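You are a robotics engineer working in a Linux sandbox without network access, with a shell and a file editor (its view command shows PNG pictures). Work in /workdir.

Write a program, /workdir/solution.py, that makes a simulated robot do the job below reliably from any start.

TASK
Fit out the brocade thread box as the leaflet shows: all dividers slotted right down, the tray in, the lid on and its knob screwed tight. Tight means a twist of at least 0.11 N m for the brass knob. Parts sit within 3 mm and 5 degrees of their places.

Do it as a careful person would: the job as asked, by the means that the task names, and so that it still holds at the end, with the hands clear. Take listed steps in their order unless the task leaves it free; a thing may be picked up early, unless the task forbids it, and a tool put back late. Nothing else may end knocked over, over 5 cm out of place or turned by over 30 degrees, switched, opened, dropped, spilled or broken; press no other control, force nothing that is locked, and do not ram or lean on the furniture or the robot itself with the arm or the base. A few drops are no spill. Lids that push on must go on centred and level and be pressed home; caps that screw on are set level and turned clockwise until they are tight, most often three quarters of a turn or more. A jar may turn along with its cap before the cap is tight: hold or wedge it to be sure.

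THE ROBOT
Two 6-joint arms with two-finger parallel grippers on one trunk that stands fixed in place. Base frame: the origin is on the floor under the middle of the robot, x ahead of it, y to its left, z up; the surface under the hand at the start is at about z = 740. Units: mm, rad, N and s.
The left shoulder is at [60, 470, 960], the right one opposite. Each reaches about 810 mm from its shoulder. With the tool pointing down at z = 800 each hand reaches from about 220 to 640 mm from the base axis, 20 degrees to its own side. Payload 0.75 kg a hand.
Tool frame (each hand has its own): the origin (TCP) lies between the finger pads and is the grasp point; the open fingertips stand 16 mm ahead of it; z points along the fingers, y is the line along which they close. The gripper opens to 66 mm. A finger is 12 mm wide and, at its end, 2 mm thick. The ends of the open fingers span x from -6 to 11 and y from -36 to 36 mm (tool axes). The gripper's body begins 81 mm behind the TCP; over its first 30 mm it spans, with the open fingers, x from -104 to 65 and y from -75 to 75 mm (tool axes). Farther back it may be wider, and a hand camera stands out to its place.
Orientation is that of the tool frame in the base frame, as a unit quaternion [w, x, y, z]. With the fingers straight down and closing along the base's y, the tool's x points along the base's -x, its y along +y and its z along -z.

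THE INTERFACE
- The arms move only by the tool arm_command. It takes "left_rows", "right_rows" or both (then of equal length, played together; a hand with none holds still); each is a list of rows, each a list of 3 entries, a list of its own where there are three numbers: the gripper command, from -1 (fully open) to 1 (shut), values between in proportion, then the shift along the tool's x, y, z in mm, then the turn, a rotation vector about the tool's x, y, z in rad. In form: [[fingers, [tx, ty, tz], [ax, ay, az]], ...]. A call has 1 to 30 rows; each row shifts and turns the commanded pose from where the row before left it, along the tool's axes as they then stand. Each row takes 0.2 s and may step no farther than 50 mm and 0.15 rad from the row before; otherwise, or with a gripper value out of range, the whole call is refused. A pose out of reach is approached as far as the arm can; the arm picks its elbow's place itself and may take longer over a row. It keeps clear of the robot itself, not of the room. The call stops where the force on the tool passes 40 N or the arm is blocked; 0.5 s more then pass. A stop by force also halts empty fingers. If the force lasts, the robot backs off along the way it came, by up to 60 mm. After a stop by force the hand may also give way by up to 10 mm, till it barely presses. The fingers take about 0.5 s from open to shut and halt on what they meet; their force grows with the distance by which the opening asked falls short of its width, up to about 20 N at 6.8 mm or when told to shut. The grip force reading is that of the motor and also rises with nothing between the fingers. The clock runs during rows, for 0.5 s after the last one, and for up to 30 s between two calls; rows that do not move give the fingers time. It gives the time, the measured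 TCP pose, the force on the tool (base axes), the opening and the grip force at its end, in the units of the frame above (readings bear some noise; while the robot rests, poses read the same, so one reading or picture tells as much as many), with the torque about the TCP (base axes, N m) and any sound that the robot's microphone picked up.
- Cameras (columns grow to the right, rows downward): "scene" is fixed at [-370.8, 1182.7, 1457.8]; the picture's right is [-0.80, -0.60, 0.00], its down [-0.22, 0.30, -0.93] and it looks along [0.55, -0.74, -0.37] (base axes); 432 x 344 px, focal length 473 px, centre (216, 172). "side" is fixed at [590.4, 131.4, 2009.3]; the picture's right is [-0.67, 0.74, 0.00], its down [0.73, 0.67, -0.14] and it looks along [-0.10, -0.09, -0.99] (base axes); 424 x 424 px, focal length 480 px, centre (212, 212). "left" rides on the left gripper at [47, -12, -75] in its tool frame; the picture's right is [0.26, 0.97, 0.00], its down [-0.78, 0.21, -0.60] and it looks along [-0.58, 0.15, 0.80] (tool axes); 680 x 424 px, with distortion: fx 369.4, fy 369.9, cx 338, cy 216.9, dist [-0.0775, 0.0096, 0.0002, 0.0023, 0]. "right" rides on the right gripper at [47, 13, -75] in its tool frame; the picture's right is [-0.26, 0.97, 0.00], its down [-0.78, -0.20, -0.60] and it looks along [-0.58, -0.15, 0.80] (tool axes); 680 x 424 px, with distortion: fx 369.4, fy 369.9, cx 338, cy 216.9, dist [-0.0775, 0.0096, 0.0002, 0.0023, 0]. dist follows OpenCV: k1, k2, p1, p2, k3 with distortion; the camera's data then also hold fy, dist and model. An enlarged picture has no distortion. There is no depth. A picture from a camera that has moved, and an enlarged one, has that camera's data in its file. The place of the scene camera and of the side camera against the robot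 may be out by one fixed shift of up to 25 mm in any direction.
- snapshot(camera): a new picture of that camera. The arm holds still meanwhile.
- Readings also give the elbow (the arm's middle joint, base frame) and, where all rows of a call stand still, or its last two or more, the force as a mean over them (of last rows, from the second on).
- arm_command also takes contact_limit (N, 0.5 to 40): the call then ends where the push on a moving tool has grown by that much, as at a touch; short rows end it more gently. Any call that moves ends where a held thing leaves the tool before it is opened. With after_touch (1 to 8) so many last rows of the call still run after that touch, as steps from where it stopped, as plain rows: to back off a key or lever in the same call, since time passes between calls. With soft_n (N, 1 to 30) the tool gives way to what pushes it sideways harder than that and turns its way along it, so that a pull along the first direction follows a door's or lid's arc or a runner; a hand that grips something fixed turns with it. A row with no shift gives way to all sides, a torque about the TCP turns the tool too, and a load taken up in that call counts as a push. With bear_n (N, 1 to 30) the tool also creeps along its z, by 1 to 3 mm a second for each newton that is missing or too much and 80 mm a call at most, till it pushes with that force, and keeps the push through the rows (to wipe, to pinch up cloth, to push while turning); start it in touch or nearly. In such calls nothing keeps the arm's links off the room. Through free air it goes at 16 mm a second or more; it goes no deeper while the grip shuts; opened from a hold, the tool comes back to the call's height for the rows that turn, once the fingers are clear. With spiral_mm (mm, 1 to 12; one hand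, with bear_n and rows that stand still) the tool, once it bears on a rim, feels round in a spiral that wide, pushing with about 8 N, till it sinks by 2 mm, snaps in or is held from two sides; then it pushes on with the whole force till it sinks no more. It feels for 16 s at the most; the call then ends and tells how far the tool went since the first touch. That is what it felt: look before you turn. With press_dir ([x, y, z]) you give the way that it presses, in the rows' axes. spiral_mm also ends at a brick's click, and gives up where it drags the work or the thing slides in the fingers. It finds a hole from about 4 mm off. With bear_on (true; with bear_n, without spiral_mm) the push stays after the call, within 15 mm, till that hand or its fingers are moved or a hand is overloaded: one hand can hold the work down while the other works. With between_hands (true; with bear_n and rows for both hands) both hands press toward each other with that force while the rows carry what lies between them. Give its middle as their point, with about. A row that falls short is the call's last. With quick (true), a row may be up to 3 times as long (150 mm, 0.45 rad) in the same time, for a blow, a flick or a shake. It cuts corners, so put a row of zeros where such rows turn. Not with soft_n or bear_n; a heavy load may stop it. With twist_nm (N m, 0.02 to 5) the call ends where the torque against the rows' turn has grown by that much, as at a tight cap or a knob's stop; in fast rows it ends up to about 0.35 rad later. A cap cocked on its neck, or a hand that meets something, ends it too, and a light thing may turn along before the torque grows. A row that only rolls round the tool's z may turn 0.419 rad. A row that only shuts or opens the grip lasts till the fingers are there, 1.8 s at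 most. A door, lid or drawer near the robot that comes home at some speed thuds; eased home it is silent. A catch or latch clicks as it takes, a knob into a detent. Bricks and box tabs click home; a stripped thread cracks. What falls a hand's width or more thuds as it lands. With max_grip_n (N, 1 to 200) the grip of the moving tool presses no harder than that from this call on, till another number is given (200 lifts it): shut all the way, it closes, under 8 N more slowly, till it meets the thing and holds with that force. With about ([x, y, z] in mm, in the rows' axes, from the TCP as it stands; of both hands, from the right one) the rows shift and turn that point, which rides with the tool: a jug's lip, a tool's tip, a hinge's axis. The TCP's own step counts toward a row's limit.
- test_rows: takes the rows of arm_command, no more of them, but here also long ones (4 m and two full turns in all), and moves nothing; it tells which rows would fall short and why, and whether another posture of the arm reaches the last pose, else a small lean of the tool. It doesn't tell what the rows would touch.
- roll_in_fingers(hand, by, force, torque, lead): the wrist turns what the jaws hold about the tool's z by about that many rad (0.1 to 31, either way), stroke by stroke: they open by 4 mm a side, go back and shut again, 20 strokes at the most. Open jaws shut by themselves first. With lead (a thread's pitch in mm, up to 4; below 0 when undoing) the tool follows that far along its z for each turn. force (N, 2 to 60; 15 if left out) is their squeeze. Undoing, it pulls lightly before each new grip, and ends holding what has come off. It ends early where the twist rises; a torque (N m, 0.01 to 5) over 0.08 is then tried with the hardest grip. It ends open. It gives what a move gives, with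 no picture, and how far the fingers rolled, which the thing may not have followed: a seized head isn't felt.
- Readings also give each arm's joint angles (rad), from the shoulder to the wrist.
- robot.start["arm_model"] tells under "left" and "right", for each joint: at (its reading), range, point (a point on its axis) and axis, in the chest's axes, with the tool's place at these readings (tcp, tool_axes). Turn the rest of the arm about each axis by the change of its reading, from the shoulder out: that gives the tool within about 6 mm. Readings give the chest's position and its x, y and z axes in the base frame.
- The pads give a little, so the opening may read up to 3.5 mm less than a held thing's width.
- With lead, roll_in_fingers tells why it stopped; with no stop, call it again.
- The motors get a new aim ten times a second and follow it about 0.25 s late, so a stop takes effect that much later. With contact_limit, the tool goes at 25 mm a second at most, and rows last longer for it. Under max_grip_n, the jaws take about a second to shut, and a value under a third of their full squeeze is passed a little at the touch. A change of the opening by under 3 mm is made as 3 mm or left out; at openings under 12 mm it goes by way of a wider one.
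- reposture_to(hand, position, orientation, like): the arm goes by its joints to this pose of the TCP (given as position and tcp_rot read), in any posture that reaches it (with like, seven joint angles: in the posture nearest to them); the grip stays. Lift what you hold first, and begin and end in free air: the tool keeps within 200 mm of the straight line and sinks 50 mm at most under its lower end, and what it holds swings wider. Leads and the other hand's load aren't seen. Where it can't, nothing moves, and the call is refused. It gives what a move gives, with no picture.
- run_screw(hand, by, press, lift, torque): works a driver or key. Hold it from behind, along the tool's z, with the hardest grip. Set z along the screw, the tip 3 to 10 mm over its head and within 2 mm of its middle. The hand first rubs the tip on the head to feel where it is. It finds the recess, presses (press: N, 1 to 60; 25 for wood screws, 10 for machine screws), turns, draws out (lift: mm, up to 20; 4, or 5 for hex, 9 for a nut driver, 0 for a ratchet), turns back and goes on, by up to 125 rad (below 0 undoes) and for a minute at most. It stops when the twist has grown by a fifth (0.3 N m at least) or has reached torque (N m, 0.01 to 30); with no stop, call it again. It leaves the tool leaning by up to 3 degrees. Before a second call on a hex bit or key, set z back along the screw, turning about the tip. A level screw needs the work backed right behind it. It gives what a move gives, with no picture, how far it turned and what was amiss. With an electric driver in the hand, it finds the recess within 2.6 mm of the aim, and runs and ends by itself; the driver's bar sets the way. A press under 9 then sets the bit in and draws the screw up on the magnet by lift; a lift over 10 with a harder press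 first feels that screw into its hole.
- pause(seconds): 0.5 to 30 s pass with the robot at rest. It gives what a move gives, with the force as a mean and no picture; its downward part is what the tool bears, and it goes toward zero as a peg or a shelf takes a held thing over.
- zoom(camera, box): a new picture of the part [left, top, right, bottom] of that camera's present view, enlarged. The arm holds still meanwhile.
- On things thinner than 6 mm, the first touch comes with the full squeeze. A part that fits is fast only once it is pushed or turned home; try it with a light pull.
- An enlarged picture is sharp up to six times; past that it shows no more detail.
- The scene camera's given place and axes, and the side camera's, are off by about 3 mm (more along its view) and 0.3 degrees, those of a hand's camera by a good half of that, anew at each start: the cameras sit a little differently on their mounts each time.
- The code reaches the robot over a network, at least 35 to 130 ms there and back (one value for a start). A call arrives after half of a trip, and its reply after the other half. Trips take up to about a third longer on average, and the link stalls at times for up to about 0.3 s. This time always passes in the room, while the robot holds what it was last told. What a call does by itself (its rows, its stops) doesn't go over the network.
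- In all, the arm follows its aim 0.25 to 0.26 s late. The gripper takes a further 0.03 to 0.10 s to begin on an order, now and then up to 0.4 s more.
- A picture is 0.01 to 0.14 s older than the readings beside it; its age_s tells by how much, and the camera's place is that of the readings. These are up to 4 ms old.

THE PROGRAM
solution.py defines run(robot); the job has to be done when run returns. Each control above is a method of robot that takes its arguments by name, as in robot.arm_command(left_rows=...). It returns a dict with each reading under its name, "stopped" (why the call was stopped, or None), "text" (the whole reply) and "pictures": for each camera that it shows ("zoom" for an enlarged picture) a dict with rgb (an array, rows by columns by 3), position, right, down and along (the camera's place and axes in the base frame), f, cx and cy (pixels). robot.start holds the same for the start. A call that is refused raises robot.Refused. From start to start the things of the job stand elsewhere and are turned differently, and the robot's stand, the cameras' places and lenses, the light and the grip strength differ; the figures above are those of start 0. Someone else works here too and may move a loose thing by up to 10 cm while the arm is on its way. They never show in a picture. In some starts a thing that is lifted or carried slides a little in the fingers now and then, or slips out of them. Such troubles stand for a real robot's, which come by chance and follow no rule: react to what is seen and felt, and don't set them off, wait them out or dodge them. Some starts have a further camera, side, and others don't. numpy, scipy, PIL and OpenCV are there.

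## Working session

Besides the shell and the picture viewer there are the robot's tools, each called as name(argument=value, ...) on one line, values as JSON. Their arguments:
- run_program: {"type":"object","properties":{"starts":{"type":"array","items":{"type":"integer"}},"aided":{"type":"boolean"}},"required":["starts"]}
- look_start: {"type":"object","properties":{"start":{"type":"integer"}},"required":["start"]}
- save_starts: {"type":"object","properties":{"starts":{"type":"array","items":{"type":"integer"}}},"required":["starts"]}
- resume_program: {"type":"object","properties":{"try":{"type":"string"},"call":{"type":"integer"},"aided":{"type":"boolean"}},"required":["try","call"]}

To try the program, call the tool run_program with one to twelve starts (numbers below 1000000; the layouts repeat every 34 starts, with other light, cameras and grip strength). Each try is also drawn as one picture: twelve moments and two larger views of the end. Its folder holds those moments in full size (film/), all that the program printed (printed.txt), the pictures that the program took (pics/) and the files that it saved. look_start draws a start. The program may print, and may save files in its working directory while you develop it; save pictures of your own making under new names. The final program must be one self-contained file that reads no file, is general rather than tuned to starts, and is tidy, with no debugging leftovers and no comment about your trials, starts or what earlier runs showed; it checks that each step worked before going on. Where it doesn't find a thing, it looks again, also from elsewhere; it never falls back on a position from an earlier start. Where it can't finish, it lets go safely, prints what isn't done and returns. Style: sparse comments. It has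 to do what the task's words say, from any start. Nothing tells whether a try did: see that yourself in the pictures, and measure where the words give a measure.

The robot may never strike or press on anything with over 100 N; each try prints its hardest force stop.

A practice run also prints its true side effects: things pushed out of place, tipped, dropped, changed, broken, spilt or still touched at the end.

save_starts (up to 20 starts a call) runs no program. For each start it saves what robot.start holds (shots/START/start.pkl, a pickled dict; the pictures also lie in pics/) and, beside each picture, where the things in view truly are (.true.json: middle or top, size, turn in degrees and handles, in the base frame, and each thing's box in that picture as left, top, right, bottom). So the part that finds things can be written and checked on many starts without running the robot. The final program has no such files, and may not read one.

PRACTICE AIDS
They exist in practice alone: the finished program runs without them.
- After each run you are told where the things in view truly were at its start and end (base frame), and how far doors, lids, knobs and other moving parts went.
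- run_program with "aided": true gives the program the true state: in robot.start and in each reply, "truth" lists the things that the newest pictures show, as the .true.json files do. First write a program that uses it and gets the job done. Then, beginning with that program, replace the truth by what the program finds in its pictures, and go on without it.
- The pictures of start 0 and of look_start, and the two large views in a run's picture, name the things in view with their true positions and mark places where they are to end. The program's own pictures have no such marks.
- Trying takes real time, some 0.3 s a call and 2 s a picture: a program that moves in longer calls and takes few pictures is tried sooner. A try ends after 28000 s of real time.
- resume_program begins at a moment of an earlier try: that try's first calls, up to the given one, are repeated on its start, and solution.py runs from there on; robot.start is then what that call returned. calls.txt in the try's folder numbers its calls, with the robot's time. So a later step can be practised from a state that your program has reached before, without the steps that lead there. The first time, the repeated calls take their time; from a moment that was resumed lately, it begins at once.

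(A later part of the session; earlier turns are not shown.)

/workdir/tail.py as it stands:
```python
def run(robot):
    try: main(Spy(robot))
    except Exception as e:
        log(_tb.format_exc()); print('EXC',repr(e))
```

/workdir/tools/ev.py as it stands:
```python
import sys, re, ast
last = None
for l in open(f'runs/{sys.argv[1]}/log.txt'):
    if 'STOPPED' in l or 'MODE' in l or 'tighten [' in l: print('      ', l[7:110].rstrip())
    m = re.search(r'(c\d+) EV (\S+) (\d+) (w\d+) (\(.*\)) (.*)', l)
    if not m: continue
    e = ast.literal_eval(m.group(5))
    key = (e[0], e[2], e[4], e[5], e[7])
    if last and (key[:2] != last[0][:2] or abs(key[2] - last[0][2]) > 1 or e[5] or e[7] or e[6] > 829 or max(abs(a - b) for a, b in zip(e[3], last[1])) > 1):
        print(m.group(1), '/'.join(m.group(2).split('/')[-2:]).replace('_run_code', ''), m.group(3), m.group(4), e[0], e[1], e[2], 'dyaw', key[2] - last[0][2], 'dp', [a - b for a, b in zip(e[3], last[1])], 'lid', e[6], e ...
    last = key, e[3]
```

```bash
cd /workdir; grep -E "FIRST|Trace" runs/069*/log.txt; python3 tools/ev.py 069_start174 | sed 's/arm_command stopped in//; s/the torque grew.*//'
```

```text
1361.5 c543 FIRST ([0, 0, 6], [-2, -1, -2], [], [376.0, 19.0, 785.0], -87.0, 0, 932.0, 1, 942.0, -143.0)
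1371.6 c545 FIRST ([0, 0, 6], [-2, -1, -2], [], [376.0, 20.0, 785.0], -87.0, 0, 828.0, 0, 838.0, -143.0)
1938.2 c790 Traceback (most recent call last):
       c546 MODE slow snug
c560 /roll 29 w0 [0, 0, 6] [-2, -1, -2] [] dyaw 0.0 dp [0.0, 0.0, 0.0] lid 832.0 1 0.02
       c561 STOPPED  row 10 (right hand): 
c561 /roll 29 w0 [0, 0, 6] [-2, -1, -2] [] dyaw 0.0 dp [0.0, 0.0, 0.0] lid 832.0 0 -0.01
c574 /roll 29 w0 [0, 0, 6] [-2, -1, -2] [] dyaw 0.0 dp [0.0, 0.0, 0.0] lid 833.0 0 0.02
c575 /roll 29 w0 [0, 0, 6] [-2, -1, -2] [] dyaw 0.0 dp [0.0, 0.0, 0.0] lid 830.0 1 0.03
c576 /roll 29 w0 [0, 0, 6] [-2, -1, -2] [] dyaw 0.0 dp [-1.0, 0.0, 0.0] lid 832.0 1 0.04
       c577 STOPPED  row 19 (right hand): 
c577 /roll 29 w0 [0, 0, 6] [-2, -2, -2] [] dyaw 0.0 dp [0.0, 0.0, 0.0] lid 832.0 1 0.02
c585 undo/roll 17 w0 [0, 0, 6] [-2, -1, -2] [] dyaw 0.0 dp [0.0, 0.0, 0.0] lid 832.0 0 -0.05
c591 /roll 29 w0 [0, 0, 6] [-2, -1, -2] [] dyaw 0.0 dp [0.0, 0.0, 0.0] lid 833.0 0 0.05
c592 /roll 29 w0 [0, 0, 6] [-2, -1, -2] [] dyaw 0.0 dp [0.0, 0.0, 0.0] lid 833.0 0 0.05
c593 /roll 29 w0 [0, 0, 6] [-2, -2, -2] [] dyaw 0.0 dp [0.0, 0.0, 0.0] lid 835.0 0 0.01
c594 /roll 29 w0 [0, 0, 6] [-2, -2, -2] [] dyaw 0.0 dp [0.0, 0.0, 0.0] lid 834.0 0 0.03
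       c595 STOPPED  row 8 (right hand): 
c595 /roll 29 w0 [0, 0, 6] [-2, -2, -2] [] dyaw 0.0 dp [0.0, 0.0, 0.0] lid 834.0 0 0.02
c596 /grip 1 w37 [0, 0, 6] [-2, -2, -2] [] dyaw 0.0 dp [0.0, 0.0, 0.0] lid 834.0 0 -0.02
c597 wind/roll 2 w37 [0, 0, 6] [-2, -2, -2] [] dyaw 0.0 dp [0.0, 0.0, 0.0] lid 834.0 0 0.02
c598 settle/glide 11 w37 [0, 0, 6] [-2, -2, -2] [] dyaw 0.0 dp [0.0, 0.0, 0.0] lid 834.0 0 -0.05
c599 settle/glide 10 w37 [0, 0, 6] [-2, -2, -2] [] dyaw 0.0 dp [0.0, 0.0, 0.0] lid 834.0 0 0.0
c600 undo/grip 1 w0 [0, 0, 6] [-2, -2, -2] [] dyaw 0.0 dp [0.0, 0.0, 0.0] lid 834.0 0 0.0
c601 undo/roll 1 w0 [0, 0, 6] [-2, -2, -2] [] dyaw 0.0 dp [0.0, 0.0, 0.0] lid 834.0 0 -0.09
c602 undo/roll 21 w0 [0, 0, 6] [-2, -2, -2] [] dyaw 0.0 dp [0.0, 0.0, 0.0] lid 834.0 0 -0.02
c603 undo/roll 17 w0 [0, 0, 6] [-2, -2, -2] [] dyaw 0.0 dp [1.0, 0.0, 0.0] lid 834.0 0 -0.03
c604 undo/grip 1 w37 [0, 0, 6] [-2, -2, -2] [] dyaw 0.0 dp [0.0, 0.0, 0.0] lid 834.0 0 0.02
c605 wind/roll 4 w37 [0, 0, 6] [-2, -2, -2] [] dyaw 0.0 dp [0.0, 0.0, 0.0] lid 834.0 0 0.01
c606 settle/glide 10 w37 [0, 0, 6] [-2, -2, -2] [] dyaw 0.0 dp [0.0, 1.0, 0.0] lid 834.0 0 0.01
c607 /grip 1 w0 [0, 0, 6] [-2, -2, -2] [] dyaw 0.0 dp [0.0, -1.0, 0.0] lid 834.0 0 0.04
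       c608 STOPPED  row 3 (right hand): 
c608 /roll 29 w0 [0, 0, 6] [-2, -2, -2] [] dyaw 0.0 dp [0.0, 0.0, 0.0] lid 834.0 0 -0.01
c609 /grip 1 w37 [0, 0, 6] [-2, -2, -2] [] dyaw 0.0 dp [0.0, 0.0, 0.0] lid 834.0 0 -0.01
c610 wind/roll 11 w37 [0, 0, 6] [-2, -2, -2] [] dyaw 0.0 dp [0.0, 0.0, 0.0] lid 834.0 0 0.0
c611 settle/glide 10 w37 [0, 0, 6] [-2, -2, -2] [] dyaw 0.0 dp [0.0, 0.0, 0.0] lid 834.0 0 0.02
c612 undo/grip 1 w0 [0, 0, 6] [-2, -1, -2] [] dyaw 0.0 dp [0.0, 1.0, 0.0] lid 834.0 0 0.0
c613 undo/roll 1 w0 [0, 0, 6] [-2, -1, -2] [] dyaw 0.0 dp [0.0, 0.0, 0.0] lid 833.0 0 -0.09
c614 undo/roll 21 w0 [0, 0, 6] [-2, -1, -2] [] dyaw 0.0 dp [0.0, 0.0, 0.0] lid 834.0 0 0.0
c615 undo/roll 17 w0 [0, 0, 6] [-2, -1, -2] [] dyaw 0.0 dp [0.0, 1.0, 0.0] lid 834.0 0 -0.04
c616 undo/grip 1 w37 [0, 0, 6] [-2, -1, -2] [] dyaw 0.0 dp [0.0, 0.0, 0.0] lid 834.0 0 -0.01
c617 wind/roll 4 w37 [0, 0, 6] [-2, -1, -2] [] dyaw 0.0 dp [0.0, 0.0, 0.0] lid 834.0 0 -0.02
c618 settle/glide 10 w37 [0, 0, 6] [-2, -1, -2] [] dyaw 0.0 dp [0.0, 0.0, 0.0] lid 834.0 0 -0.03
c619 /grip 1 w0 [0, 0, 6] [-2, -1, -2] [] dyaw 0.0 dp [0.0, 0.0, 0.0] lid 834.0 0 -0.01
       c620 STOPPED  row 3 (right hand): 
c620 /roll 29 w0 [0, 0, 6] [-2, -1, -2] [] dyaw 0.0 dp [0.0, 0.0, 0.0] lid 834.0 0 0.02
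c621 /grip 1 w37 [0, 0, 6] [-2, -1, -2] [] dyaw 0.0 dp [0.0, 0.0, 0.0] lid 834.0 0 -0.02
c622 wind/roll 11 w37 [0, 0, 6] [-2, -1, -2] [] dyaw 0.0 dp [0.0, 0.0, 0.0] lid 834.0 0 -0.02
c623 settle/glide 10 w37 [0, 0, 6] [-2, -1, -2] [] dyaw 0.0 dp [0.0, 0.0, 0.0] lid 834.0 0 -0.01
c624 undo/grip 1 w0 [0, 0, 6] [-2, -1, -2] [] dyaw 0.0 dp [0.0, 0.0, 0.0] lid 834.0 0 0.02
c625 undo/roll 1 w0 [0, 0, 6] [-2, -1, -2] [] dyaw 0.0 dp [0.0, 0.0, 0.0] lid 833.0 0 -0.22
c626 undo/roll 21 w0 [0, 0, 6] [-2, -1, -2] [] dyaw 0.0 dp [1.0, 0.0, 0.0] lid 834.0 0 -0.05
c627 undo/roll 17 w0 [0, 0, 6] [-2, -1, -2] [] dyaw 0.0 dp [0.0, 0.0, 0.0] lid 834.0 0 -0.03
c628 undo/grip 1 w37 [0, 0, 6] [-2, -1, -2] [] dyaw 0.0 dp [0.0, 0.0, 0.0] lid 834.0 0 -0.01
c629 wind/roll 4 w37 [0, 0, 6] [-2, -1, -2] [] dyaw 0.0 dp [0.0, 0.0, 0.0] lid 834.0 0 -0.04
c630 settle/glide 10 w37 [0, 0, 6] [-2, -1, -2] [] dyaw 0.0 dp [0.0, 0.0, 0.0] lid 834.0 0 -0.01
c631 /grip 1 w0 [0, 0, 6] [-2, -1, -2] [] dyaw 0.0 dp [0.0, 0.0, 0.0] lid 834.0 0 -0.05
       c632 STOPPED  row 29 (right hand): 
c632 /roll 29 w0 [0, 0, 6] [-2, -1, -2] [] dyaw 0.0 dp [0.0, 0.0, 0.0] lid 834.0 0 0.02
c633 /grip 1 w37 [0, 0, 6] [-2, -1, -2] [] dyaw 0.0 dp [0.0, 0.0, 0.0] lid 834.0 0 -0.01
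c634 wind/roll 9 w37 [0, 0, 6] [-2, -1, -2] [] dyaw 0.0 dp [0.0, 0.0, 0.0] lid 834.0 0 0.01
c635 settle/glide 10 w37 [0, 0, 6] [-2, -1, -2] [] dyaw 0.0 dp [0.0, 0.0, 0.0] lid 834.0 0 0.0
c636 undo/grip 1 w0 [0, 0, 6] [-2, -1, -2] [] dyaw 0.0 dp [0.0, 0.0, 0.0] lid 834.0 0 0.03
c637 undo/roll 1 w0 [0, 0, 6] [-2, -1, -2] [] dyaw 0.0 dp [0.0, 1.0, 0.0] lid 833.0 0 -0.04
c638 undo/roll 21 w0 [0, 0, 6] [-2, -1, -2] [] dyaw 0.0 dp [0.0, 0.0, 0.0] lid 833.0 0 -0.13
c639 undo/roll 17 w0 [0, 0, 6] [-2, -1, -2] [] dyaw 0.0 dp [0.0, 0.0, 0.0] lid 834.0 0 -0.02
c640 undo/grip 1 w37 [0, 0, 6] [-2, -1, -2] [] dyaw 0.0 dp [0.0, 0.0, 0.0] lid 834.0 0 -0.01
c641 wind/roll 4 w37 [0, 0, 6] [-2, -1, -2] [] dyaw 0.0 dp [0.0, 0.0, 0.0] lid 834.0 0 -0.08
c642 settle/glide 10 w37 [0, 0, 6] [-2, -1, -2] [] dyaw 0.0 dp [0.0, 0.0, 0.0] lid 834.0 0 0.0
c643 /grip 1 w0 [0, 0, 6] [-2, -1, -2] [] dyaw 0.0 dp [0.0, 0.0, 0.0] lid 834.0 0 0.01
       c644 STOPPED  row 3 (right hand): 
c644 /roll 29 w0 [0, 0, 6] [-2, -1, -2] [] dyaw 0.0 dp [0.0, 0.0, 0.0] lid 834.0 0 -0.01
c645 /grip 1 w37 [0, 0, 6] [-2, -1, -2] [] dyaw 0.0 dp [0.0, 0.0, 0.0] lid 834.0 0 0.03
c646 wind/roll 11 w37 [0, 0, 6] [-2, -1, -2] [] dyaw 0.0 dp [0.0, 0.0, 0.0] lid 834.0 0 -0.01
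c647 settle/glide 10 w37 [0, 0, 6] [-2, -1, -2] [] dyaw 0.0 dp [0.0, 0.0, 0.0] lid 834.0 0 0.04
c648 undo/grip 1 w0 [0, 0, 6] [-2, -1, -2] [] dyaw 0.0 dp [0.0, 0.0, 0.0] lid 834.0 0 0.03
c649 undo/roll 1 w0 [0, 0, 6] [-2, -1, -2] [] dyaw 0.0 dp [0.0, 0.0, 0.0] lid 833.0 0 -0.15
c650 undo/roll 21 w0 [0, 0, 6] [-2, -1, -2] [] dyaw 0.0 dp [0.0, 0.0, 0.0] lid 833.0 0 -0.08
c651 undo/roll 17 w0 [0, 0, 6] [-2, -1, -2] [] dyaw 0.0 dp [0.0, 0.0, 0.0] lid 834.0 0 -0.03
c652 undo/grip 1 w37 [0, 0, 6] [-2, -1, -2] [] dyaw 0.0 dp [0.0, 0.0, 0.0] lid 834.0 0 -0.03
c653 wind/roll 4 w37 [0, 0, 6] [-2, -1, -2] [] dyaw 0.0 dp [0.0, 0.0, 0.0] lid 834.0 0 -0.02
c654 settle/glide 10 w37 [0, 0, 6] [-2, -1, -2] [] dyaw 0.0 dp [0.0, 0.0, 0.0] lid 834.0 0 0.0
c655 /grip 1 w0 [0, 0, 6] [-2, -1, -2] [] dyaw 0.0 dp [0.0, 0.0, 0.0] lid 834.0 0 -0.02
c656 /roll 29 w0 [0, 0, 6] [-2, -1, -2] [] dyaw 0.0 dp [1.0, 0.0, 0.0] lid 834.0 0 0.03
       c657 STOPPED  row 18 (right hand): 
c657 /roll 29 w0 [0, 0, 6] [-2, -1, -2] [] dyaw 0.0 dp [0.0, 0.0, 0.0] lid 834.0 0 -0.06
c658 /grip 1 w37 [0, 0, 6] [-2, -1, -2] [] dyaw 0.0 dp [0.0, 0.0, 0.0] lid 834.0 0 0.02
       c658 MODE lid drop
c659 wind/roll 5 w37 [0, 0, 6] [-2, -1, -2] [] dyaw 0.0 dp [0.0, 0.0, 0.0] lid 834.0 0 -0.04
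c660 settle/glide 10 w37 [0, 0, 6] [-2, -1, -2] [] dyaw 0.0 dp [0.0, 0.0, 0.0] lid 834.0 0 0.02
c661 /grip 1 w0 [0, 0, 6] [-2, -1, -2] [] dyaw 0.0 dp [0.0, 0.0, 0.0] lid 834.0 0 -0.04
c662 /glide 7 w0 [0, 0, 6] [-2, -1, -2] [] dyaw 0.0 dp [0.0, 0.0, 0.0] lid 834.0 0 -0.03
c663 /grip 1 w37 [0, 0, 6] [-2, -1, -2] [] dyaw 0.0 dp [0.0, 0.0, 0.0] lid 834.0 0 0.0
c664 wind/roll 2 w37 [0, 0, 6] [-2, -1, -2] [] dyaw 0.0 dp [0.0, 0.0, 0.0] lid 834.0 0 -0.05
c665 settle/glide 10 w37 [0, 0, 6] [-2, -1, -2] [] dyaw 0.0 dp [0.0, 0.0, 0.0] lid 834.0 0 0.0
c666 /grip 1 w0 [0, 0, 6] [-2, -1, -2] [] dyaw 0.0 dp [0.0, 0.0, 0.0] lid 834.0 0 0.01
c667 /glide 7 w0 [0, 0, 6] [-2, -1, -2] [] dyaw 0.0 dp [0.0, 0.0, 0.0] lid 835.0 0 0.0
c668 /grip 1 w37 [0, 0, 6] [-2, -1, -2] [] dyaw 0.0 dp [0.0, 0.0, 0.0] lid 834.0 0 0.01
c669 wind/roll 2 w37 [0, 0, 6] [-2, -1, -2] [] dyaw 0.0 dp [0.0, 0.0, 0.0] lid 834.0 0 0.03
c670 settle/glide 10 w37 [0, 0, 6] [-2, -1, -2] [] dyaw 0.0 dp [0.0, 0.0, 0.0] lid 834.0 0 0.0
c671 /grip 1 w0 [0, 0, 6] [-2, -1, -2] [] dyaw 0.0 dp [1.0, 1.0, 0.0] lid 834.0 0 -0.01
c672 /glide 7 w0 [0, 0, 6] [-2, -1, -2] [] dyaw 0.0 dp [0.0, 0.0, 0.0] lid 834.0 0 -0.04
c673 /grip 1 w37 [0, 0, 6] [-2, -1, -2] [] dyaw 0.0 dp [0.0, 0.0, 0.0] lid 834.0 0 0.0
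c674 wind/roll 1 w37 [0, 0, 6] [-2, -1, -2] [] dyaw 0.0 dp [0.0, 0.0, 0.0] lid 834.0 0 -0.02
c675 settle/glide 10 w37 [0, 0, 6] [-2, -1, -2] [] dyaw 0.0 dp [0.0, 0.0, 0.0] lid 834.0 0 0.03
c676 /grip 1 w0 [0, 0, 6] [-2, -1, -2] [] dyaw 0.0 dp [1.0, 0.0, 0.0] lid 834.0 0 0.01
c677 /glide 7 w0 [0, 0, 6] [-2, -1, -2] [] dyaw 0.0 dp [0.0, 0.0, 0.0] lid 834.0 0 -0.04
c678 /grip 1 w37 [0, 0, 6] [-2, -1, -2] [] dyaw 0.0 dp [0.0, 0.0, 0.0] lid 834.0 0 0.02
c679 wind/roll 5 w37 [0, 0, 6] [-2, -1, -2] [] dyaw 0.0 dp [0.0, 0.0, 0.0] lid 834.0 0 -0.02
c680 settle/glide 10 w37 [0, 0, 6] [-2, -1, -2] [] dyaw 0.0 dp [0.0, 0.0, 0.0] lid 834.0 0 -0.02
c681 /grip 1 w0 [0, 0, 6] [-2, -1, -2] [] dyaw 0.0 dp [0.0, 0.0, 0.0] lid 834.0 0 0.02
c682 /glide 7 w0 [0, 0, 6] [-2, -1, -2] [] dyaw 0.0 dp [0.0, 0.0, 0.0] lid 834.0 0 0.01
c683 /grip 1 w37 [0, 0, 6] [-2, -1, -2] [] dyaw 0.0 dp [0.0, 0.0, 0.0] lid 834.0 0 0.03
c684 wind/roll 1 w37 [0, 0, 6] [-2, -1, -2] [] dyaw 0.0 dp [0.0, 0.0, 0.0] lid 834.0 0 0.04
c685 settle/glide 10 w37 [0, 0, 6] [-2, -1, -2] [] dyaw 0.0 dp [0.0, 0.0, 0.0] lid 834.0 0 -0.02
c686 /grip 1 w0 [0, 0, 6] [-2, -1, -2] [] dyaw 0.0 dp [0.0, 0.0, 0.0] lid 834.0 0 -0.01
c687 /glide 7 w0 [0, 0, 6] [-2, -1, -2] [] dyaw 0.0 dp [0.0, 0.0, 0.0] lid 834.0 0 -0.01
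c688 /grip 1 w37 [0, 0, 6] [-2, -1, -2] [] dyaw 0.0 dp [0.0, 0.0, 0.0] lid 834.0 0 0.0
c689 wind/roll 2 w37 [0, 0, 6] [-2, -1, -2] [] dyaw 0.0 dp [0.0, 0.0, 0.0] lid 834.0 0 0.0
c690 settle/glide 10 w37 [0, 0, 6] [-2, -1, -2] [] dyaw 0.0 dp [0.0, 0.0, 0.0] lid 833.0 0 0.01
c691 /grip 1 w0 [0, 0, 6] [-2, -1, -2] [] dyaw 0.0 dp [0.0, 0.0, 0.0] lid 834.0 0 0.02
c692 /glide 7 w0 [0, 0, 6] [-2, -1, -2] [] dyaw 0.0 dp [0.0, 0.0, 0.0] lid 834.0 0 -0.01
c693 /grip 1 w37 [0, 0, 6] [-2, -1, -2] [] dyaw 0.0 dp [0.0, 0.0, 0.0] lid 834.0 0 0.0
c694 wind/roll 1 w37 [0, 0, 6] [-2, -1, -2] [] dyaw 0.0 dp [0.0, 0.0, 0.0] lid 834.0 0 0.08
c695 settle/glide 10 w37 [0, 0, 6] [-2, -1, -2] [] dyaw 0.0 dp [0.0, 0.0, 0.0] lid 834.0 0 -0.05
c696 /grip 1 w0 [0, 0, 6] [-2, -1, -2] [] dyaw 0.0 dp [0.0, 0.0, 0.0] lid 834.0 0 -0.01
c697 /glide 7 w0 [0, 0, 6] [-2, -1, -2] [] dyaw 0.0 dp [0.0, 0.0, 0.0] lid 835.0 0 -0.01
c698 /grip 1 w37 [0, 0, 6] [-2, -1, -2] [] dyaw 0.0 dp [0.0, 0.0, 0.0] lid 834.0 0 -0.03
       c698 MODE askew grip
c699 wind/roll 5 w37 [0, 0, 6] [-2, -1, -2] [] dyaw 0.0 dp [0.0, 0.0, 0.0] lid 834.0 0 0.02
c700 settle/glide 10 w37 [0, 0, 6] [-2, -1, -2] [] dyaw 0.0 dp [0.0, 0.0, 0.0] lid 834.0 0 -0.01
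c701 settle/glide 11 w37 [0, 0, 6] [-2, -1, -2] [] dyaw 0.0 dp [0.0, 0.0, 0.0] lid 833.0 0 -0.03
c702 /grip 1 w0 [0, 0, 6] [-2, -2, -3] [] dyaw 1.0 dp [-1.0, -1.0, 0.0] lid 834.0 0 0.0
c703 /grip 1 w37 [0, 0, 6] [-2, -2, -3] [] dyaw 0.0 dp [0.0, 0.0, 0.0] lid 834.0 0 0.02
c704 wind/roll 1 w37 [0, 0, 6] [-2, -2, -3] [] dyaw 0.0 dp [0.0, 0.0, 0.0] lid 834.0 0 0.0
c705 settle/glide 10 w37 [0, 0, 6] [-2, -2, -3] [] dyaw 0.0 dp [0.0, 0.0, 0.0] lid 834.0 0 0.02
c706 settle/glide 11 w37 [0, 0, 6] [-2, -2, -3] [] dyaw 0.0 dp [0.0, 0.0, 0.0] lid 834.0 0 0.02
c707 /grip 1 w0 [0, 0, 5] [-2, -2, -3] [] dyaw 0.0 dp [2.0, 2.0, 0.0] lid 834.0 0 0.01
c708 /grip 1 w37 [0, 0, 5] [-2, -2, -3] [] dyaw 0.0 dp [0.0, 0.0, 0.0] lid 834.0 0 0.0
c709 wind/roll 1 w37 [0, 0, 5] [-2, -2, -3] [] dyaw 0.0 dp [0.0, 0.0, 0.0] lid 834.0 0 0.04
c710 settle/glide 10 w37 [0, 0, 5] [-2, -2, -3] [] dyaw 0.0 dp [0.0, 0.0, 0.0] lid 833.0 0 0.08
c711 settle/glide 10 w37 [0, 0, 5] [-2, -2, -3] [] dyaw 0.0 dp [0.0, 0.0, 0.0] lid 834.0 0 0.07
c712 /grip 1 w0 [0, 0, 4] [-2, -2, -3] [] dyaw 0.0 dp [1.0, 1.0, 0.0] lid 834.0 0 0.05
c713 /grip 1 w37 [0, 0, 4] [-2, -2, -3] [] dyaw 0.0 dp [0.0, 0.0, 0.0] lid 834.0 0 -0.01
c714 wind/roll 1 w37 [0, 0, 4] [-2, -2, -3] [] dyaw 0.0 dp [0.0, 0.0, 0.0] lid 834.0 0 -0.01
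c715 settle/glide 10 w37 [0, 0, 4] [-2, -2, -3] [] dyaw 0.0 dp [0.0, 0.0, 0.0] lid 833.0 0 -0.03
c716 settle/glide 10 w37 [0, 0, 4] [-2, -2, -3] [] dyaw 0.0 dp [0.0, 0.0, 0.0] lid 834.0 0 0.02
c717 /grip 1 w0 [0, 0, 4] [-2, -2, -3] [] dyaw 0.0 dp [0.0, 0.0, 0.0] lid 833.0 0 0.03
c718 /grip 1 w37 [0, 0, 4] [-2, -2, -3] [] dyaw 0.0 dp [0.0, 0.0, 0.0] lid 834.0 0 0.0
c719 wind/roll 1 w37 [0, 0, 4] [-2, -2, -3] [] dyaw 0.0 dp [0.0, 0.0, 0.0] lid 834.0 0 0.01
c720 settle/glide 10 w37 [0, 0, 4] [-2, -2, -3] [] dyaw 0.0 dp [0.0, 0.0, 0.0] lid 834.0 0 -0.01
c721 settle/glide 11 w37 [0, 0, 4] [-2, -2, -3] [] dyaw 0.0 dp [0.0, 0.0, 0.0] lid 834.0 0 0.02
c722 /grip 1 w0 [0, 0, 4] [-2, -2, -3] [] dyaw 0.0 dp [0.0, 0.0, 0.0] lid 834.0 0 0.01
c723 /grip 1 w37 [0, 0, 4] [-2, -2, -3] [] dyaw 0.0 dp [0.0, 0.0, 0.0] lid 834.0 0 0.0
c724 wind/roll 1 w37 [0, 0, 4] [-2, -2, -3] [] dyaw 0.0 dp [0.0, 0.0, 0.0] lid 834.0 0 0.02
c725 settle/glide 10 w37 [0, 0, 4] [-2, -2, -3] [] dyaw 0.0 dp [0.0, 0.0, 0.0] lid 833.0 0 -0.06
c726 settle/glide 11 w37 [0, 0, 4] [-2, -2, -3] [] dyaw 0.0 dp [0.0, 0.0, 0.0] lid 833.0 0 -0.04
c727 /grip 1 w0 [0, 0, 4] [-2, -2, -3] [] dyaw 0.0 dp [0.0, 0.0, 0.0] lid 834.0 0 -0.03
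c728 /grip 1 w37 [0, 0, 4] [-2, -2, -3] [] dyaw 0.0 dp [0.0, 0.0, 0.0] lid 834.0 0 0.0
c729 wind/roll 1 w37 [0, 0, 4] [-2, -2, -3] [] dyaw 0.0 dp [0.0, 0.0, 0.0] lid 834.0 0 -0.01
c730 settle/glide 10 w37 [0, 0, 4] [-2, -2, -3] [] dyaw 0.0 dp [0.0, 0.0, 0.0] lid 833.0 0 0.0
c731 settle/glide 11 w37 [0, 0, 4] [-2, -2, -3] [] dyaw 0.0 dp [0.0, 0.0, 0.0] lid 833.0 0 -0.02
c732 /grip 1 w0 [0, 0, 4] [-2, -2, -3] [] dyaw 0.0 dp [0.0, 0.0, 0.0] lid 833.0 0 0.05
c733 /grip 1 w37 [0, 0, 4] [-2, -2, -3] [] dyaw 0.0 dp [0.0, 0.0, 0.0] lid 834.0 0 -0.01
c734 wind/roll 1 w37 [0, 0, 4] [-2, -2, -3] [] dyaw 0.0 dp [0.0, 0.0, 0.0] lid 834.0 0 0.0
c735 settle/glide 10 w37 [0, 0, 4] [-2, -2, -3] [] dyaw 0.0 dp [0.0, 0.0, 0.0] lid 834.0 0 -0.03
c736 settle/glide 10 w37 [0, 0, 4] [-2, -2, -3] [] dyaw 0.0 dp [0.0, 0.0, 0.0] lid 834.0 0 0.01
c737 settle/glide 11 w37 [0, 0, 4] [-2, -2, -3] [] dyaw 0.0 dp [0.0, 0.0, 0.0] lid 834.0 0 0.0
c738 /grip 1 w0 [0, 0, 4] [-2, -2, -3] [] dyaw 0.0 dp [0.0, 0.0, 0.0] lid 834.0 0 0.0
c739 /grip 1 w37 [0, 0, 4] [-2, -2, -3] [] dyaw 0.0 dp [0.0, 0.0, 0.0] lid 834.0 0 0.0
c740 wind/roll 1 w37 [0, 0, 4] [-2, -2, -3] [] dyaw 0.0 dp [0.0, 0.0, 0.0] lid 834.0 0 0.02
c741 settle/glide 10 w37 [0, 0, 4] [-2, -2, -3] [] dyaw 0.0 dp [0.0, 0.0, 0.0] lid 833.0 0 0.06
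c742 settle/glide 10 w37 [0, 0, 4] [-2, -2, -3] [] dyaw 0.0 dp [0.0, 0.0, 0.0] lid 834.0 0 0.02
c743 /grip 1 w0 [0, 0, 4] [-2, -2, -3] [] dyaw 0.0 dp [0.0, 1.0, 0.0] lid 833.0 0 0.01
c744 /grip 1 w37 [0, 0, 4] [-2, -2, -3] [] dyaw 0.0 dp [0.0, 0.0, 0.0] lid 834.0 0 0.03
c745 wind/roll 1 w37 [0, 0, 4] [-2, -2, -3] [] dyaw 0.0 dp [0.0, 0.0, 0.0] lid 834.0 0 -0.02
c746 settle/glide 10 w37 [0, 0, 4] [-2, -2, -3] [] dyaw 0.0 dp [0.0, 0.0, 0.0] lid 833.0 0 0.0
c747 settle/glide 11 w37 [0, 0, 4] [-2, -2, -3] [] dyaw 0.0 dp [0.0, 0.0, 0.0] lid 834.0 0 0.02
c748 /grip 1 w0 [0, 0, 4] [-2, -2, -3] [] dyaw 0.0 dp [0.0, 0.0, 0.0] lid 833.0 0 -0.01
c749 /grip 1 w37 [0, 0, 4] [-2, -2, -3] [] dyaw 0.0 dp [0.0, 0.0, 0.0] lid 834.0 0 0.01
       c749 MODE fast snug
c750 wind/roll 1 w37 [0, 0, 4] [-2, -2, -3] [] dyaw 0.0 dp [0.0, 0.0, 0.0] lid 834.0 0 -0.02
c751 settle/glide 10 w37 [0, 0, 4] [-2, -2, -3] [] dyaw 0.0 dp [0.0, 0.0, 0.0] lid 834.0 0 -0.04
c752 undo/grip 1 w0 [0, 1, 4] [-2, -2, -3] [] dyaw 0.0 dp [1.0, 1.0, 0.0] lid 834.0 0 0.01
c753 undo/roll 1 w0 [0, 1, 4] [-2, -2, -3] [] dyaw 0.0 dp [0.0, 0.0, 0.0] lid 833.0 0 -0.17
c754 undo/roll 21 w0 [0, 0, 4] [-2, -2, -3] [] dyaw 0.0 dp [0.0, 0.0, 0.0] lid 833.0 0 -0.05
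c755 undo/roll 17 w0 [0, 0, 4] [-2, -2, -3] [] dyaw 0.0 dp [0.0, 0.0, 0.0] lid 834.0 0 -0.03
c756 undo/grip 1 w37 [0, 0, 4] [-2, -2, -3] [] dyaw 0.0 dp [0.0, 0.0, 0.0] lid 834.0 0 0.01
c757 wind/roll 4 w37 [0, 0, 4] [-2, -2, -3] [] dyaw 0.0 dp [0.0, 0.0, 0.0] lid 834.0 0 -0.02
c758 settle/glide 10 w37 [0, 0, 4] [-2, -2, -3] [] dyaw 0.0 dp [0.0, 1.0, 0.0] lid 834.0 0 -0.01
c759 settle/glide 10 w37 [0, 0, 4] [-2, -2, -3] [] dyaw 0.0 dp [0.0, 0.0, 0.0] lid 833.0 0 -0.01
c760 /grip 1 w0 [0, 0, 4] [-2, -2, -2] [] dyaw 0.0 dp [1.0, -1.0, 0.0] lid 833.0 0 0.0
       c761 STOPPED  row 3 (right hand): 
c761 /roll 19 w0 [0, 0, 4] [-2, -2, -2] [] dyaw 0.0 dp [0.0, 0.0, 0.0] lid 835.0 0 -0.02
c762 /grip 1 w37 [0, 0, 4] [-2, -2, -2] [] dyaw 0.0 dp [0.0, 0.0, 0.0] lid 834.0 0 -0.01
c763 wind/roll 10 w37 [0, 0, 4] [-2, -2, -2] [] dyaw 0.0 dp [0.0, 1.0, 0.0] lid 834.0 0 0.02
c764 settle/glide 10 w37 [0, 0, 4] [-2, -2, -2] [] dyaw 0.0 dp [0.0, 0.0, 0.0] lid 834.0 0 0.01
c765 settle/glide 10 w37 [0, 0, 4] [-2, -2, -2] [] dyaw 0.0 dp [0.0, 0.0, 0.0] lid 833.0 0 0.01
c766 undo/grip 1 w0 [0, 0, 4] [-2, -2, -3] [] dyaw 0.0 dp [0.0, -1.0, 0.0] lid 834.0 0 0.0
c767 undo/roll 1 w0 [0, 0, 4] [-2, -2, -3] [] dyaw 0.0 dp [0.0, 0.0, 0.0] lid 833.0 0 -0.15
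c768 undo/roll 21 w0 [0, 0, 4] [-2, -2, -3] [] dyaw 0.0 dp [0.0, 0.0, 0.0] lid 832.0 2 -0.03
c787 /grip 1 w0 [0, 0, 3] [-2, -2, -2] [] dyaw 0.0 dp [0.0, 0.0, 0.0] lid 828.0 0 -0.03
```

```bash
cd /workdir && python3 - <<'EOF'
import pickle, cv2, numpy as np
ims=[]
def crop(run,n,c,r=40):
    d=pickle.load(open(f'runs/{run}/v{n:03d}.pkl','rb')); im=cv2.imdecode(d['pic']['rgb'],1)[:,:,::-1]
    return cv2.resize(im[c[1]-r:c[1]+r,c[0]-r:c[0]+r],(400,400),interpolation=cv2.INTER_CUBIC)
ims=[crop('065_start165',114,(294,232)), crop('065_start169',98,(292,239))]
im=cv2.imread('runs/064_start163/film.png'); ims.append(cv2.resize(im[620:700,1000:1080],(400,400),interpolation=cv2.INTER_CUBIC))
cv2.imwrite('/tmp/m.png',np.hstack(ims))
EOF
grep -E "fit v.* knob" runs/065_start169/log.txt | sed -n '1,400p' | grep -E "c5[34][0-9] " | cut -c1-120
```

```text
1041.4 c537   fit v093 knob 0.88/34/34 [ 297.1 -145.4  743.7] yaw 0.4 tilt 0.0 step [ 2.7  0.8 -0.3] [-0.  -0.   0.3] tr
1045.2 c540   fit v094 knob 0.63/28/34 [ 297.  -144.9  743.1] yaw 0.4 tilt 0.0 step [ 0.   0.6 -0.9] [0. 0. 0.] true [30
```

View /tmp/m.png

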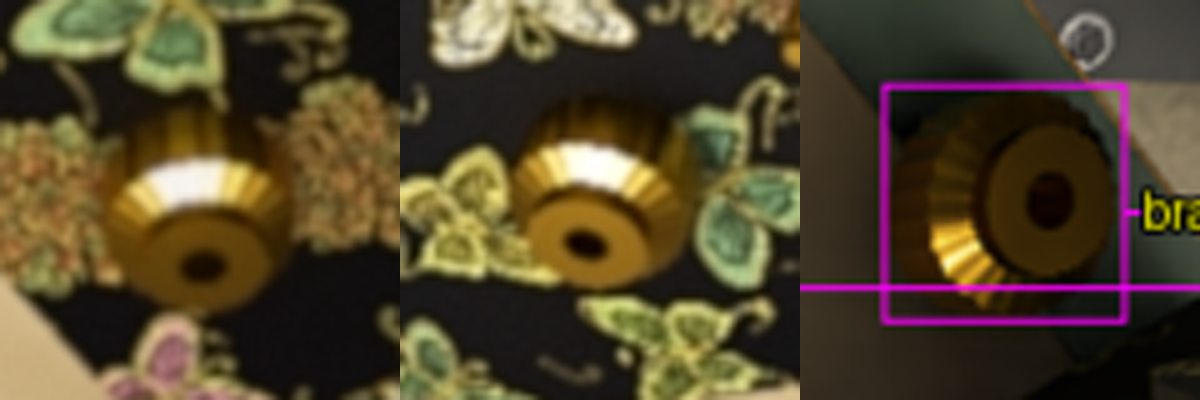

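```bash
cd /workdir && ls && wc -l src/* && cat mk.sh mkfinal.sh && cat tools/hook.py
```

```text
__pycache__
begin.py
exp.py
exp2.py
exp3.py
exp4.py
exp5.py
exp6.py
exp7.py
exp8.py
exp9.py
exp_close.py
exp_cycle.py
exp_cycle2.py
exp_drop.py
exp_fin.py
exp_jerk.py
exp_kdrop.py
exp_knob.py
exp_low.py
exp_peek.py
exp_rec.py
exp_slip.py
final_a.py
lib0.py
mk.sh
mkfinal.sh
pics
runs
shots
solution.py
src
src_v1
src_v10
src_v2
src_v3
src_v4
src_v5
src_v6
src_v7
src_v8
src_v9
src_v9_keep
start0
tail.py
tools
   113 src/a_geom.py
   186 src/b_shapes.py
   281 src/c_vision.py
   293 src/d_arm.py
   336 src/e_cell.py
   529 src/f_hands.py
   397 src/g_job.py
  2135 total
#!/bin/sh
# usage: mk.sh [expfile] [statefile]
cd /workdir; cat src/[a-g]_*.py tools/hook.py ${1:-exp.py} tail.py > solution.py
[ -n "$2" ] && echo "STATE='$(cat $2)'" >> solution.py
python3 -m py_compile solution.py
#!/bin/sh
cd /workdir; cat src/[a-g]_*.py | grep -v '#dev' > solution.py; python3 -m py_compile solution.py


# ======== development hooks (never in the final program)
import pickle as _pk, time as _time, traceback as _tb
np.set_printoptions(precision=2, suppress=True, linewidth=200)
_LOG = open('log.txt', 'w'); _N = [0]; _TRUTH = {}; _T = [0.]
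_KIND = {'low divider': 'low', 'cross divider': 'cross', 'long divider': 'long', 'lift-out tray': 'tray',
         'brocade thread box': 'box', 'brocade lid': 'lid', 'brass knob': 'knob'}
def log(*a):
    print('%6.1f c%d' % (_T[0], _TRUTH.get('calls', 0)), *a, file=_LOG, flush=True)
class Spy:
    def __init__(s, robot):
        s._r = robot; s.start = robot.start; s.Refused = robot.Refused; _TRUTH['now'] = robot.start.get('truth')
    def __getattr__(s, n):
        f = getattr(s._r, n)
        def call(**k):
            r = f(**k); _TRUTH['calls'] = _TRUTH.get('calls', 0) + 1; _TRUTH['reply'] = r
            _T[0] = r.get('t', _T[0])
            if r.get('truth'): _TRUTH['now'] = r['truth']
            if r.get('pictures'): _TRUTH['pic'] = next(iter(r['pictures'].values()))
            if r.get('stopped'): log('STOPPED', n, r['stopped'])
            extra = [l for l in r['text'].split('\n') if not l.startswith(('t:', 'left', 'right', 'chest', 'arm_command stops so far', 'stops so far', 'stopped in')) and l.strip()]
            if extra and n not in ('snapshot', 'zoom'): log('TEXT', n, ' | '.join(extra)[:400])
            return r
        return call
def true_things():
    return [(_KIND[t['name']], turned([*t['centre'][:2], t['foot_top_z'][0]], np.radians(t['yaw'])), t) for t in _TRUTH['now'] or () if t['name'] in _KIND]
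def show(T): return '%s yaw %.1f tilt %.1f' % (np.round(T[:3, 3], 1), np.degrees(yaw_of(T)), tilt_of(T))
def showd(d): return '%s %s' % (np.round(d[:3], 1), np.round(np.degrees(d[3:]), 1))
_view = Arm.view
def _v(self, reply):
    v = _view(self, reply); _N[0] += 1; v.n = _N[0]; v.canvas = v.rgb[:, :, ::-1].astype(np.uint8).copy()
    pic = dict(_TRUTH['pic']); pic['rgb'] = cv2.imencode('.png', np.asarray(pic['rgb']))[1]
    _pk.dump(dict(pic=pic, T=v.T, q=v.q, hand=self.name, opening=self.opening, truth=reply.get('truth')), open('v%03d.pkl' % v.n, 'wb'))
    cv2.imwrite('v%03d.jpg' % v.n, v.canvas)
    return v
Arm.view = _v
_fit = fit
def fit(views, shape, T0, cov, others=(), tries=2):
    f = _fit(views, shape, T0, cov, others, tries); v = views[0]
    if hasattr(v, 'n'):
        kind = ([k for k in SHAPES if SHAPES[k] is shape] + ['?'])[0]
        tt = [(np.linalg.norm(T[:3, 3] - f.T[:3, 3]), t) for k, T, t in true_things() if k == kind]
        t = min(tt, key=lambda x: x[0])[1] if tt else None
        log('  fit v%03d %s %.2f/%d/%d' % (v.n, kind, f.score, f.count, f.shown), show(f.T), 'step', showd(offset(T0, f.T)),
            'true %s %s %s %s' % (t['centre'][:2], t['foot_top_z'][0], t['yaw'], t['tilt']) if t else '')
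        for p in Edges(v, shape, f.T, others).uv:
            cv2.circle(v.canvas, tuple(np.rint(p * 16).astype(int)), 12, (0, 255, 255) if f.score > .5 else (0, 0, 255), -1, cv2.LINE_AA, 4)
        cv2.imwrite('v%03d.jpg' % v.n, v.canvas)
    return f
_cal = calibrate
def calibrate(arms, sightings, places):
    m = _cal(arms, sightings, places)
    if len(sightings) > 9:
        log('calib', [show(B) for B in places], m.round(1))
        for a in arms: log('  ', a.name, np.degrees(a.errors[:10]), a.errors[10:13], np.degrees(a.errors[13:]))
    return m
_rows = Arm.rows; _JL = []
def _r(self, rows, **o):
    r = _rows(self, rows, **o)
    _JL.append((self.name, self.solve(self.aim, self.q), self.q, self.chain(self.q)[1], r[self.name + '_force'], r[self.name + '_ft_torque'], r['stopped'], len(rows)))
    _pk.dump(_JL, open('joints.pkl', 'wb'))
    return r
Arm.rows = _r

def checkpoint(c, name=''):
    import base64, zlib
    objs = c.arms + c.things + ([c.rest] if c.rest else [])
    def enc(v):
        if isinstance(v, (Thing, Arm)): return ('ref', [i for i, o in enumerate(objs) if o is v][0])
        if isinstance(v, list): return [enc(x) for x in v]
        if isinstance(v, tuple): return ('tuple', [enc(x) for x in v])
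        if isinstance(v, View): return ('view', {k: x for k, x in v.__dict__.items() if k in ('h', 'w', 'f', 'c', 'dist', 'T')})
        return v
    dump = [{k: enc(v) for k, v in o.__dict__.items() if k not in ('robot', 'shape')} for o in objs + [c]]
    n = _TRUTH.get('calls', 0)
    open('state%04d.b64' % n, 'w').write(base64.b64encode(zlib.compress(_pk.dumps((dump, n, _N[0])))).decode())
    log('CHECKPOINT', n, name)
    if name in ('lid', 'knob', 'end'): leans(c, name)
def restore(robot, text):
    import base64, zlib
    dump, n, v = _pk.loads(zlib.decompress(base64.b64decode(text)))
    _TRUTH['calls'] = n; _N[0] = v
    objs = [Arm.__new__(Arm), Arm.__new__(Arm)] + [Thing(d['kind']) for d in dump[2:-1]] + [Job(robot) if 0 else Job.__new__(Job)]
    def dec(v):
        if isinstance(v, list): return [dec(x) for x in v]
        if isinstance(v, tuple) and len(v) == 2 and isinstance(v[0], str):
            if v[0] == 'ref': return objs[v[1]]
            if v[0] == 'tuple': return tuple(dec(v[1]))
            w = View.__new__(View); w.__dict__.update(v[1]); return w
        return v
    for o, d in zip(objs, dump): o.__dict__.update({k: dec(v) for k, v in d.items()})
    for o in objs[:2] + objs[-1:]: o.robot = robot
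    return objs[-1]
def tell(c, arm, s):
    t = None
    if _TRUTH.get('now'):
        arm.look()
        t = {k: x for k, T, x in true_things()}
        t = (np.array(t['knob']['centre']) - t['lid']['centre'], t['knob']['tilt'], t['lid']['centre'], t['lid']['tilt']) if 'knob' in t and 'lid' in t else None
    log('KNOB', s, np.round(c.knob.p - apply(c.lid.T, LID[2] * UP), 1), 't%.1f' % tilt_of(c.knob.T), arm.force, arm.opening, 'true', t)

def leans(c, s):
    if _TRUTH.get('now'):
        t = c.robot.snapshot(camera='scene').get('truth') or []
        log('LEANS', s, *[[a['tilt'] for a in sorted(t, key=lambda a: a['centre'][1]) if a['name'].startswith(k)] for k in ('low', 'cross', 'long', 'lift', 'brocade lid')])
def tilt_of(T): return np.degrees(np.arccos(np.clip(T[2, 2], -1, 1)))
def truly(c, part, s):
    if _TRUTH.get('now'):
        t = [a for cam in ('scene', 'left') for a in c.robot.snapshot(camera=cam).get('truth') or [] if a['name'].startswith(part.kind)]
        if t:
            a = min(t, key=lambda a: np.linalg.norm(a['centre'] - part.middle))
            log('TRULY', s, part.kind, 'est-true', np.round(part.middle - a['centre'], 1), 'tilt %.0f/%s' % (tilt_of(part.T), a['tilt']), 'z', a['centre'][2])
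```

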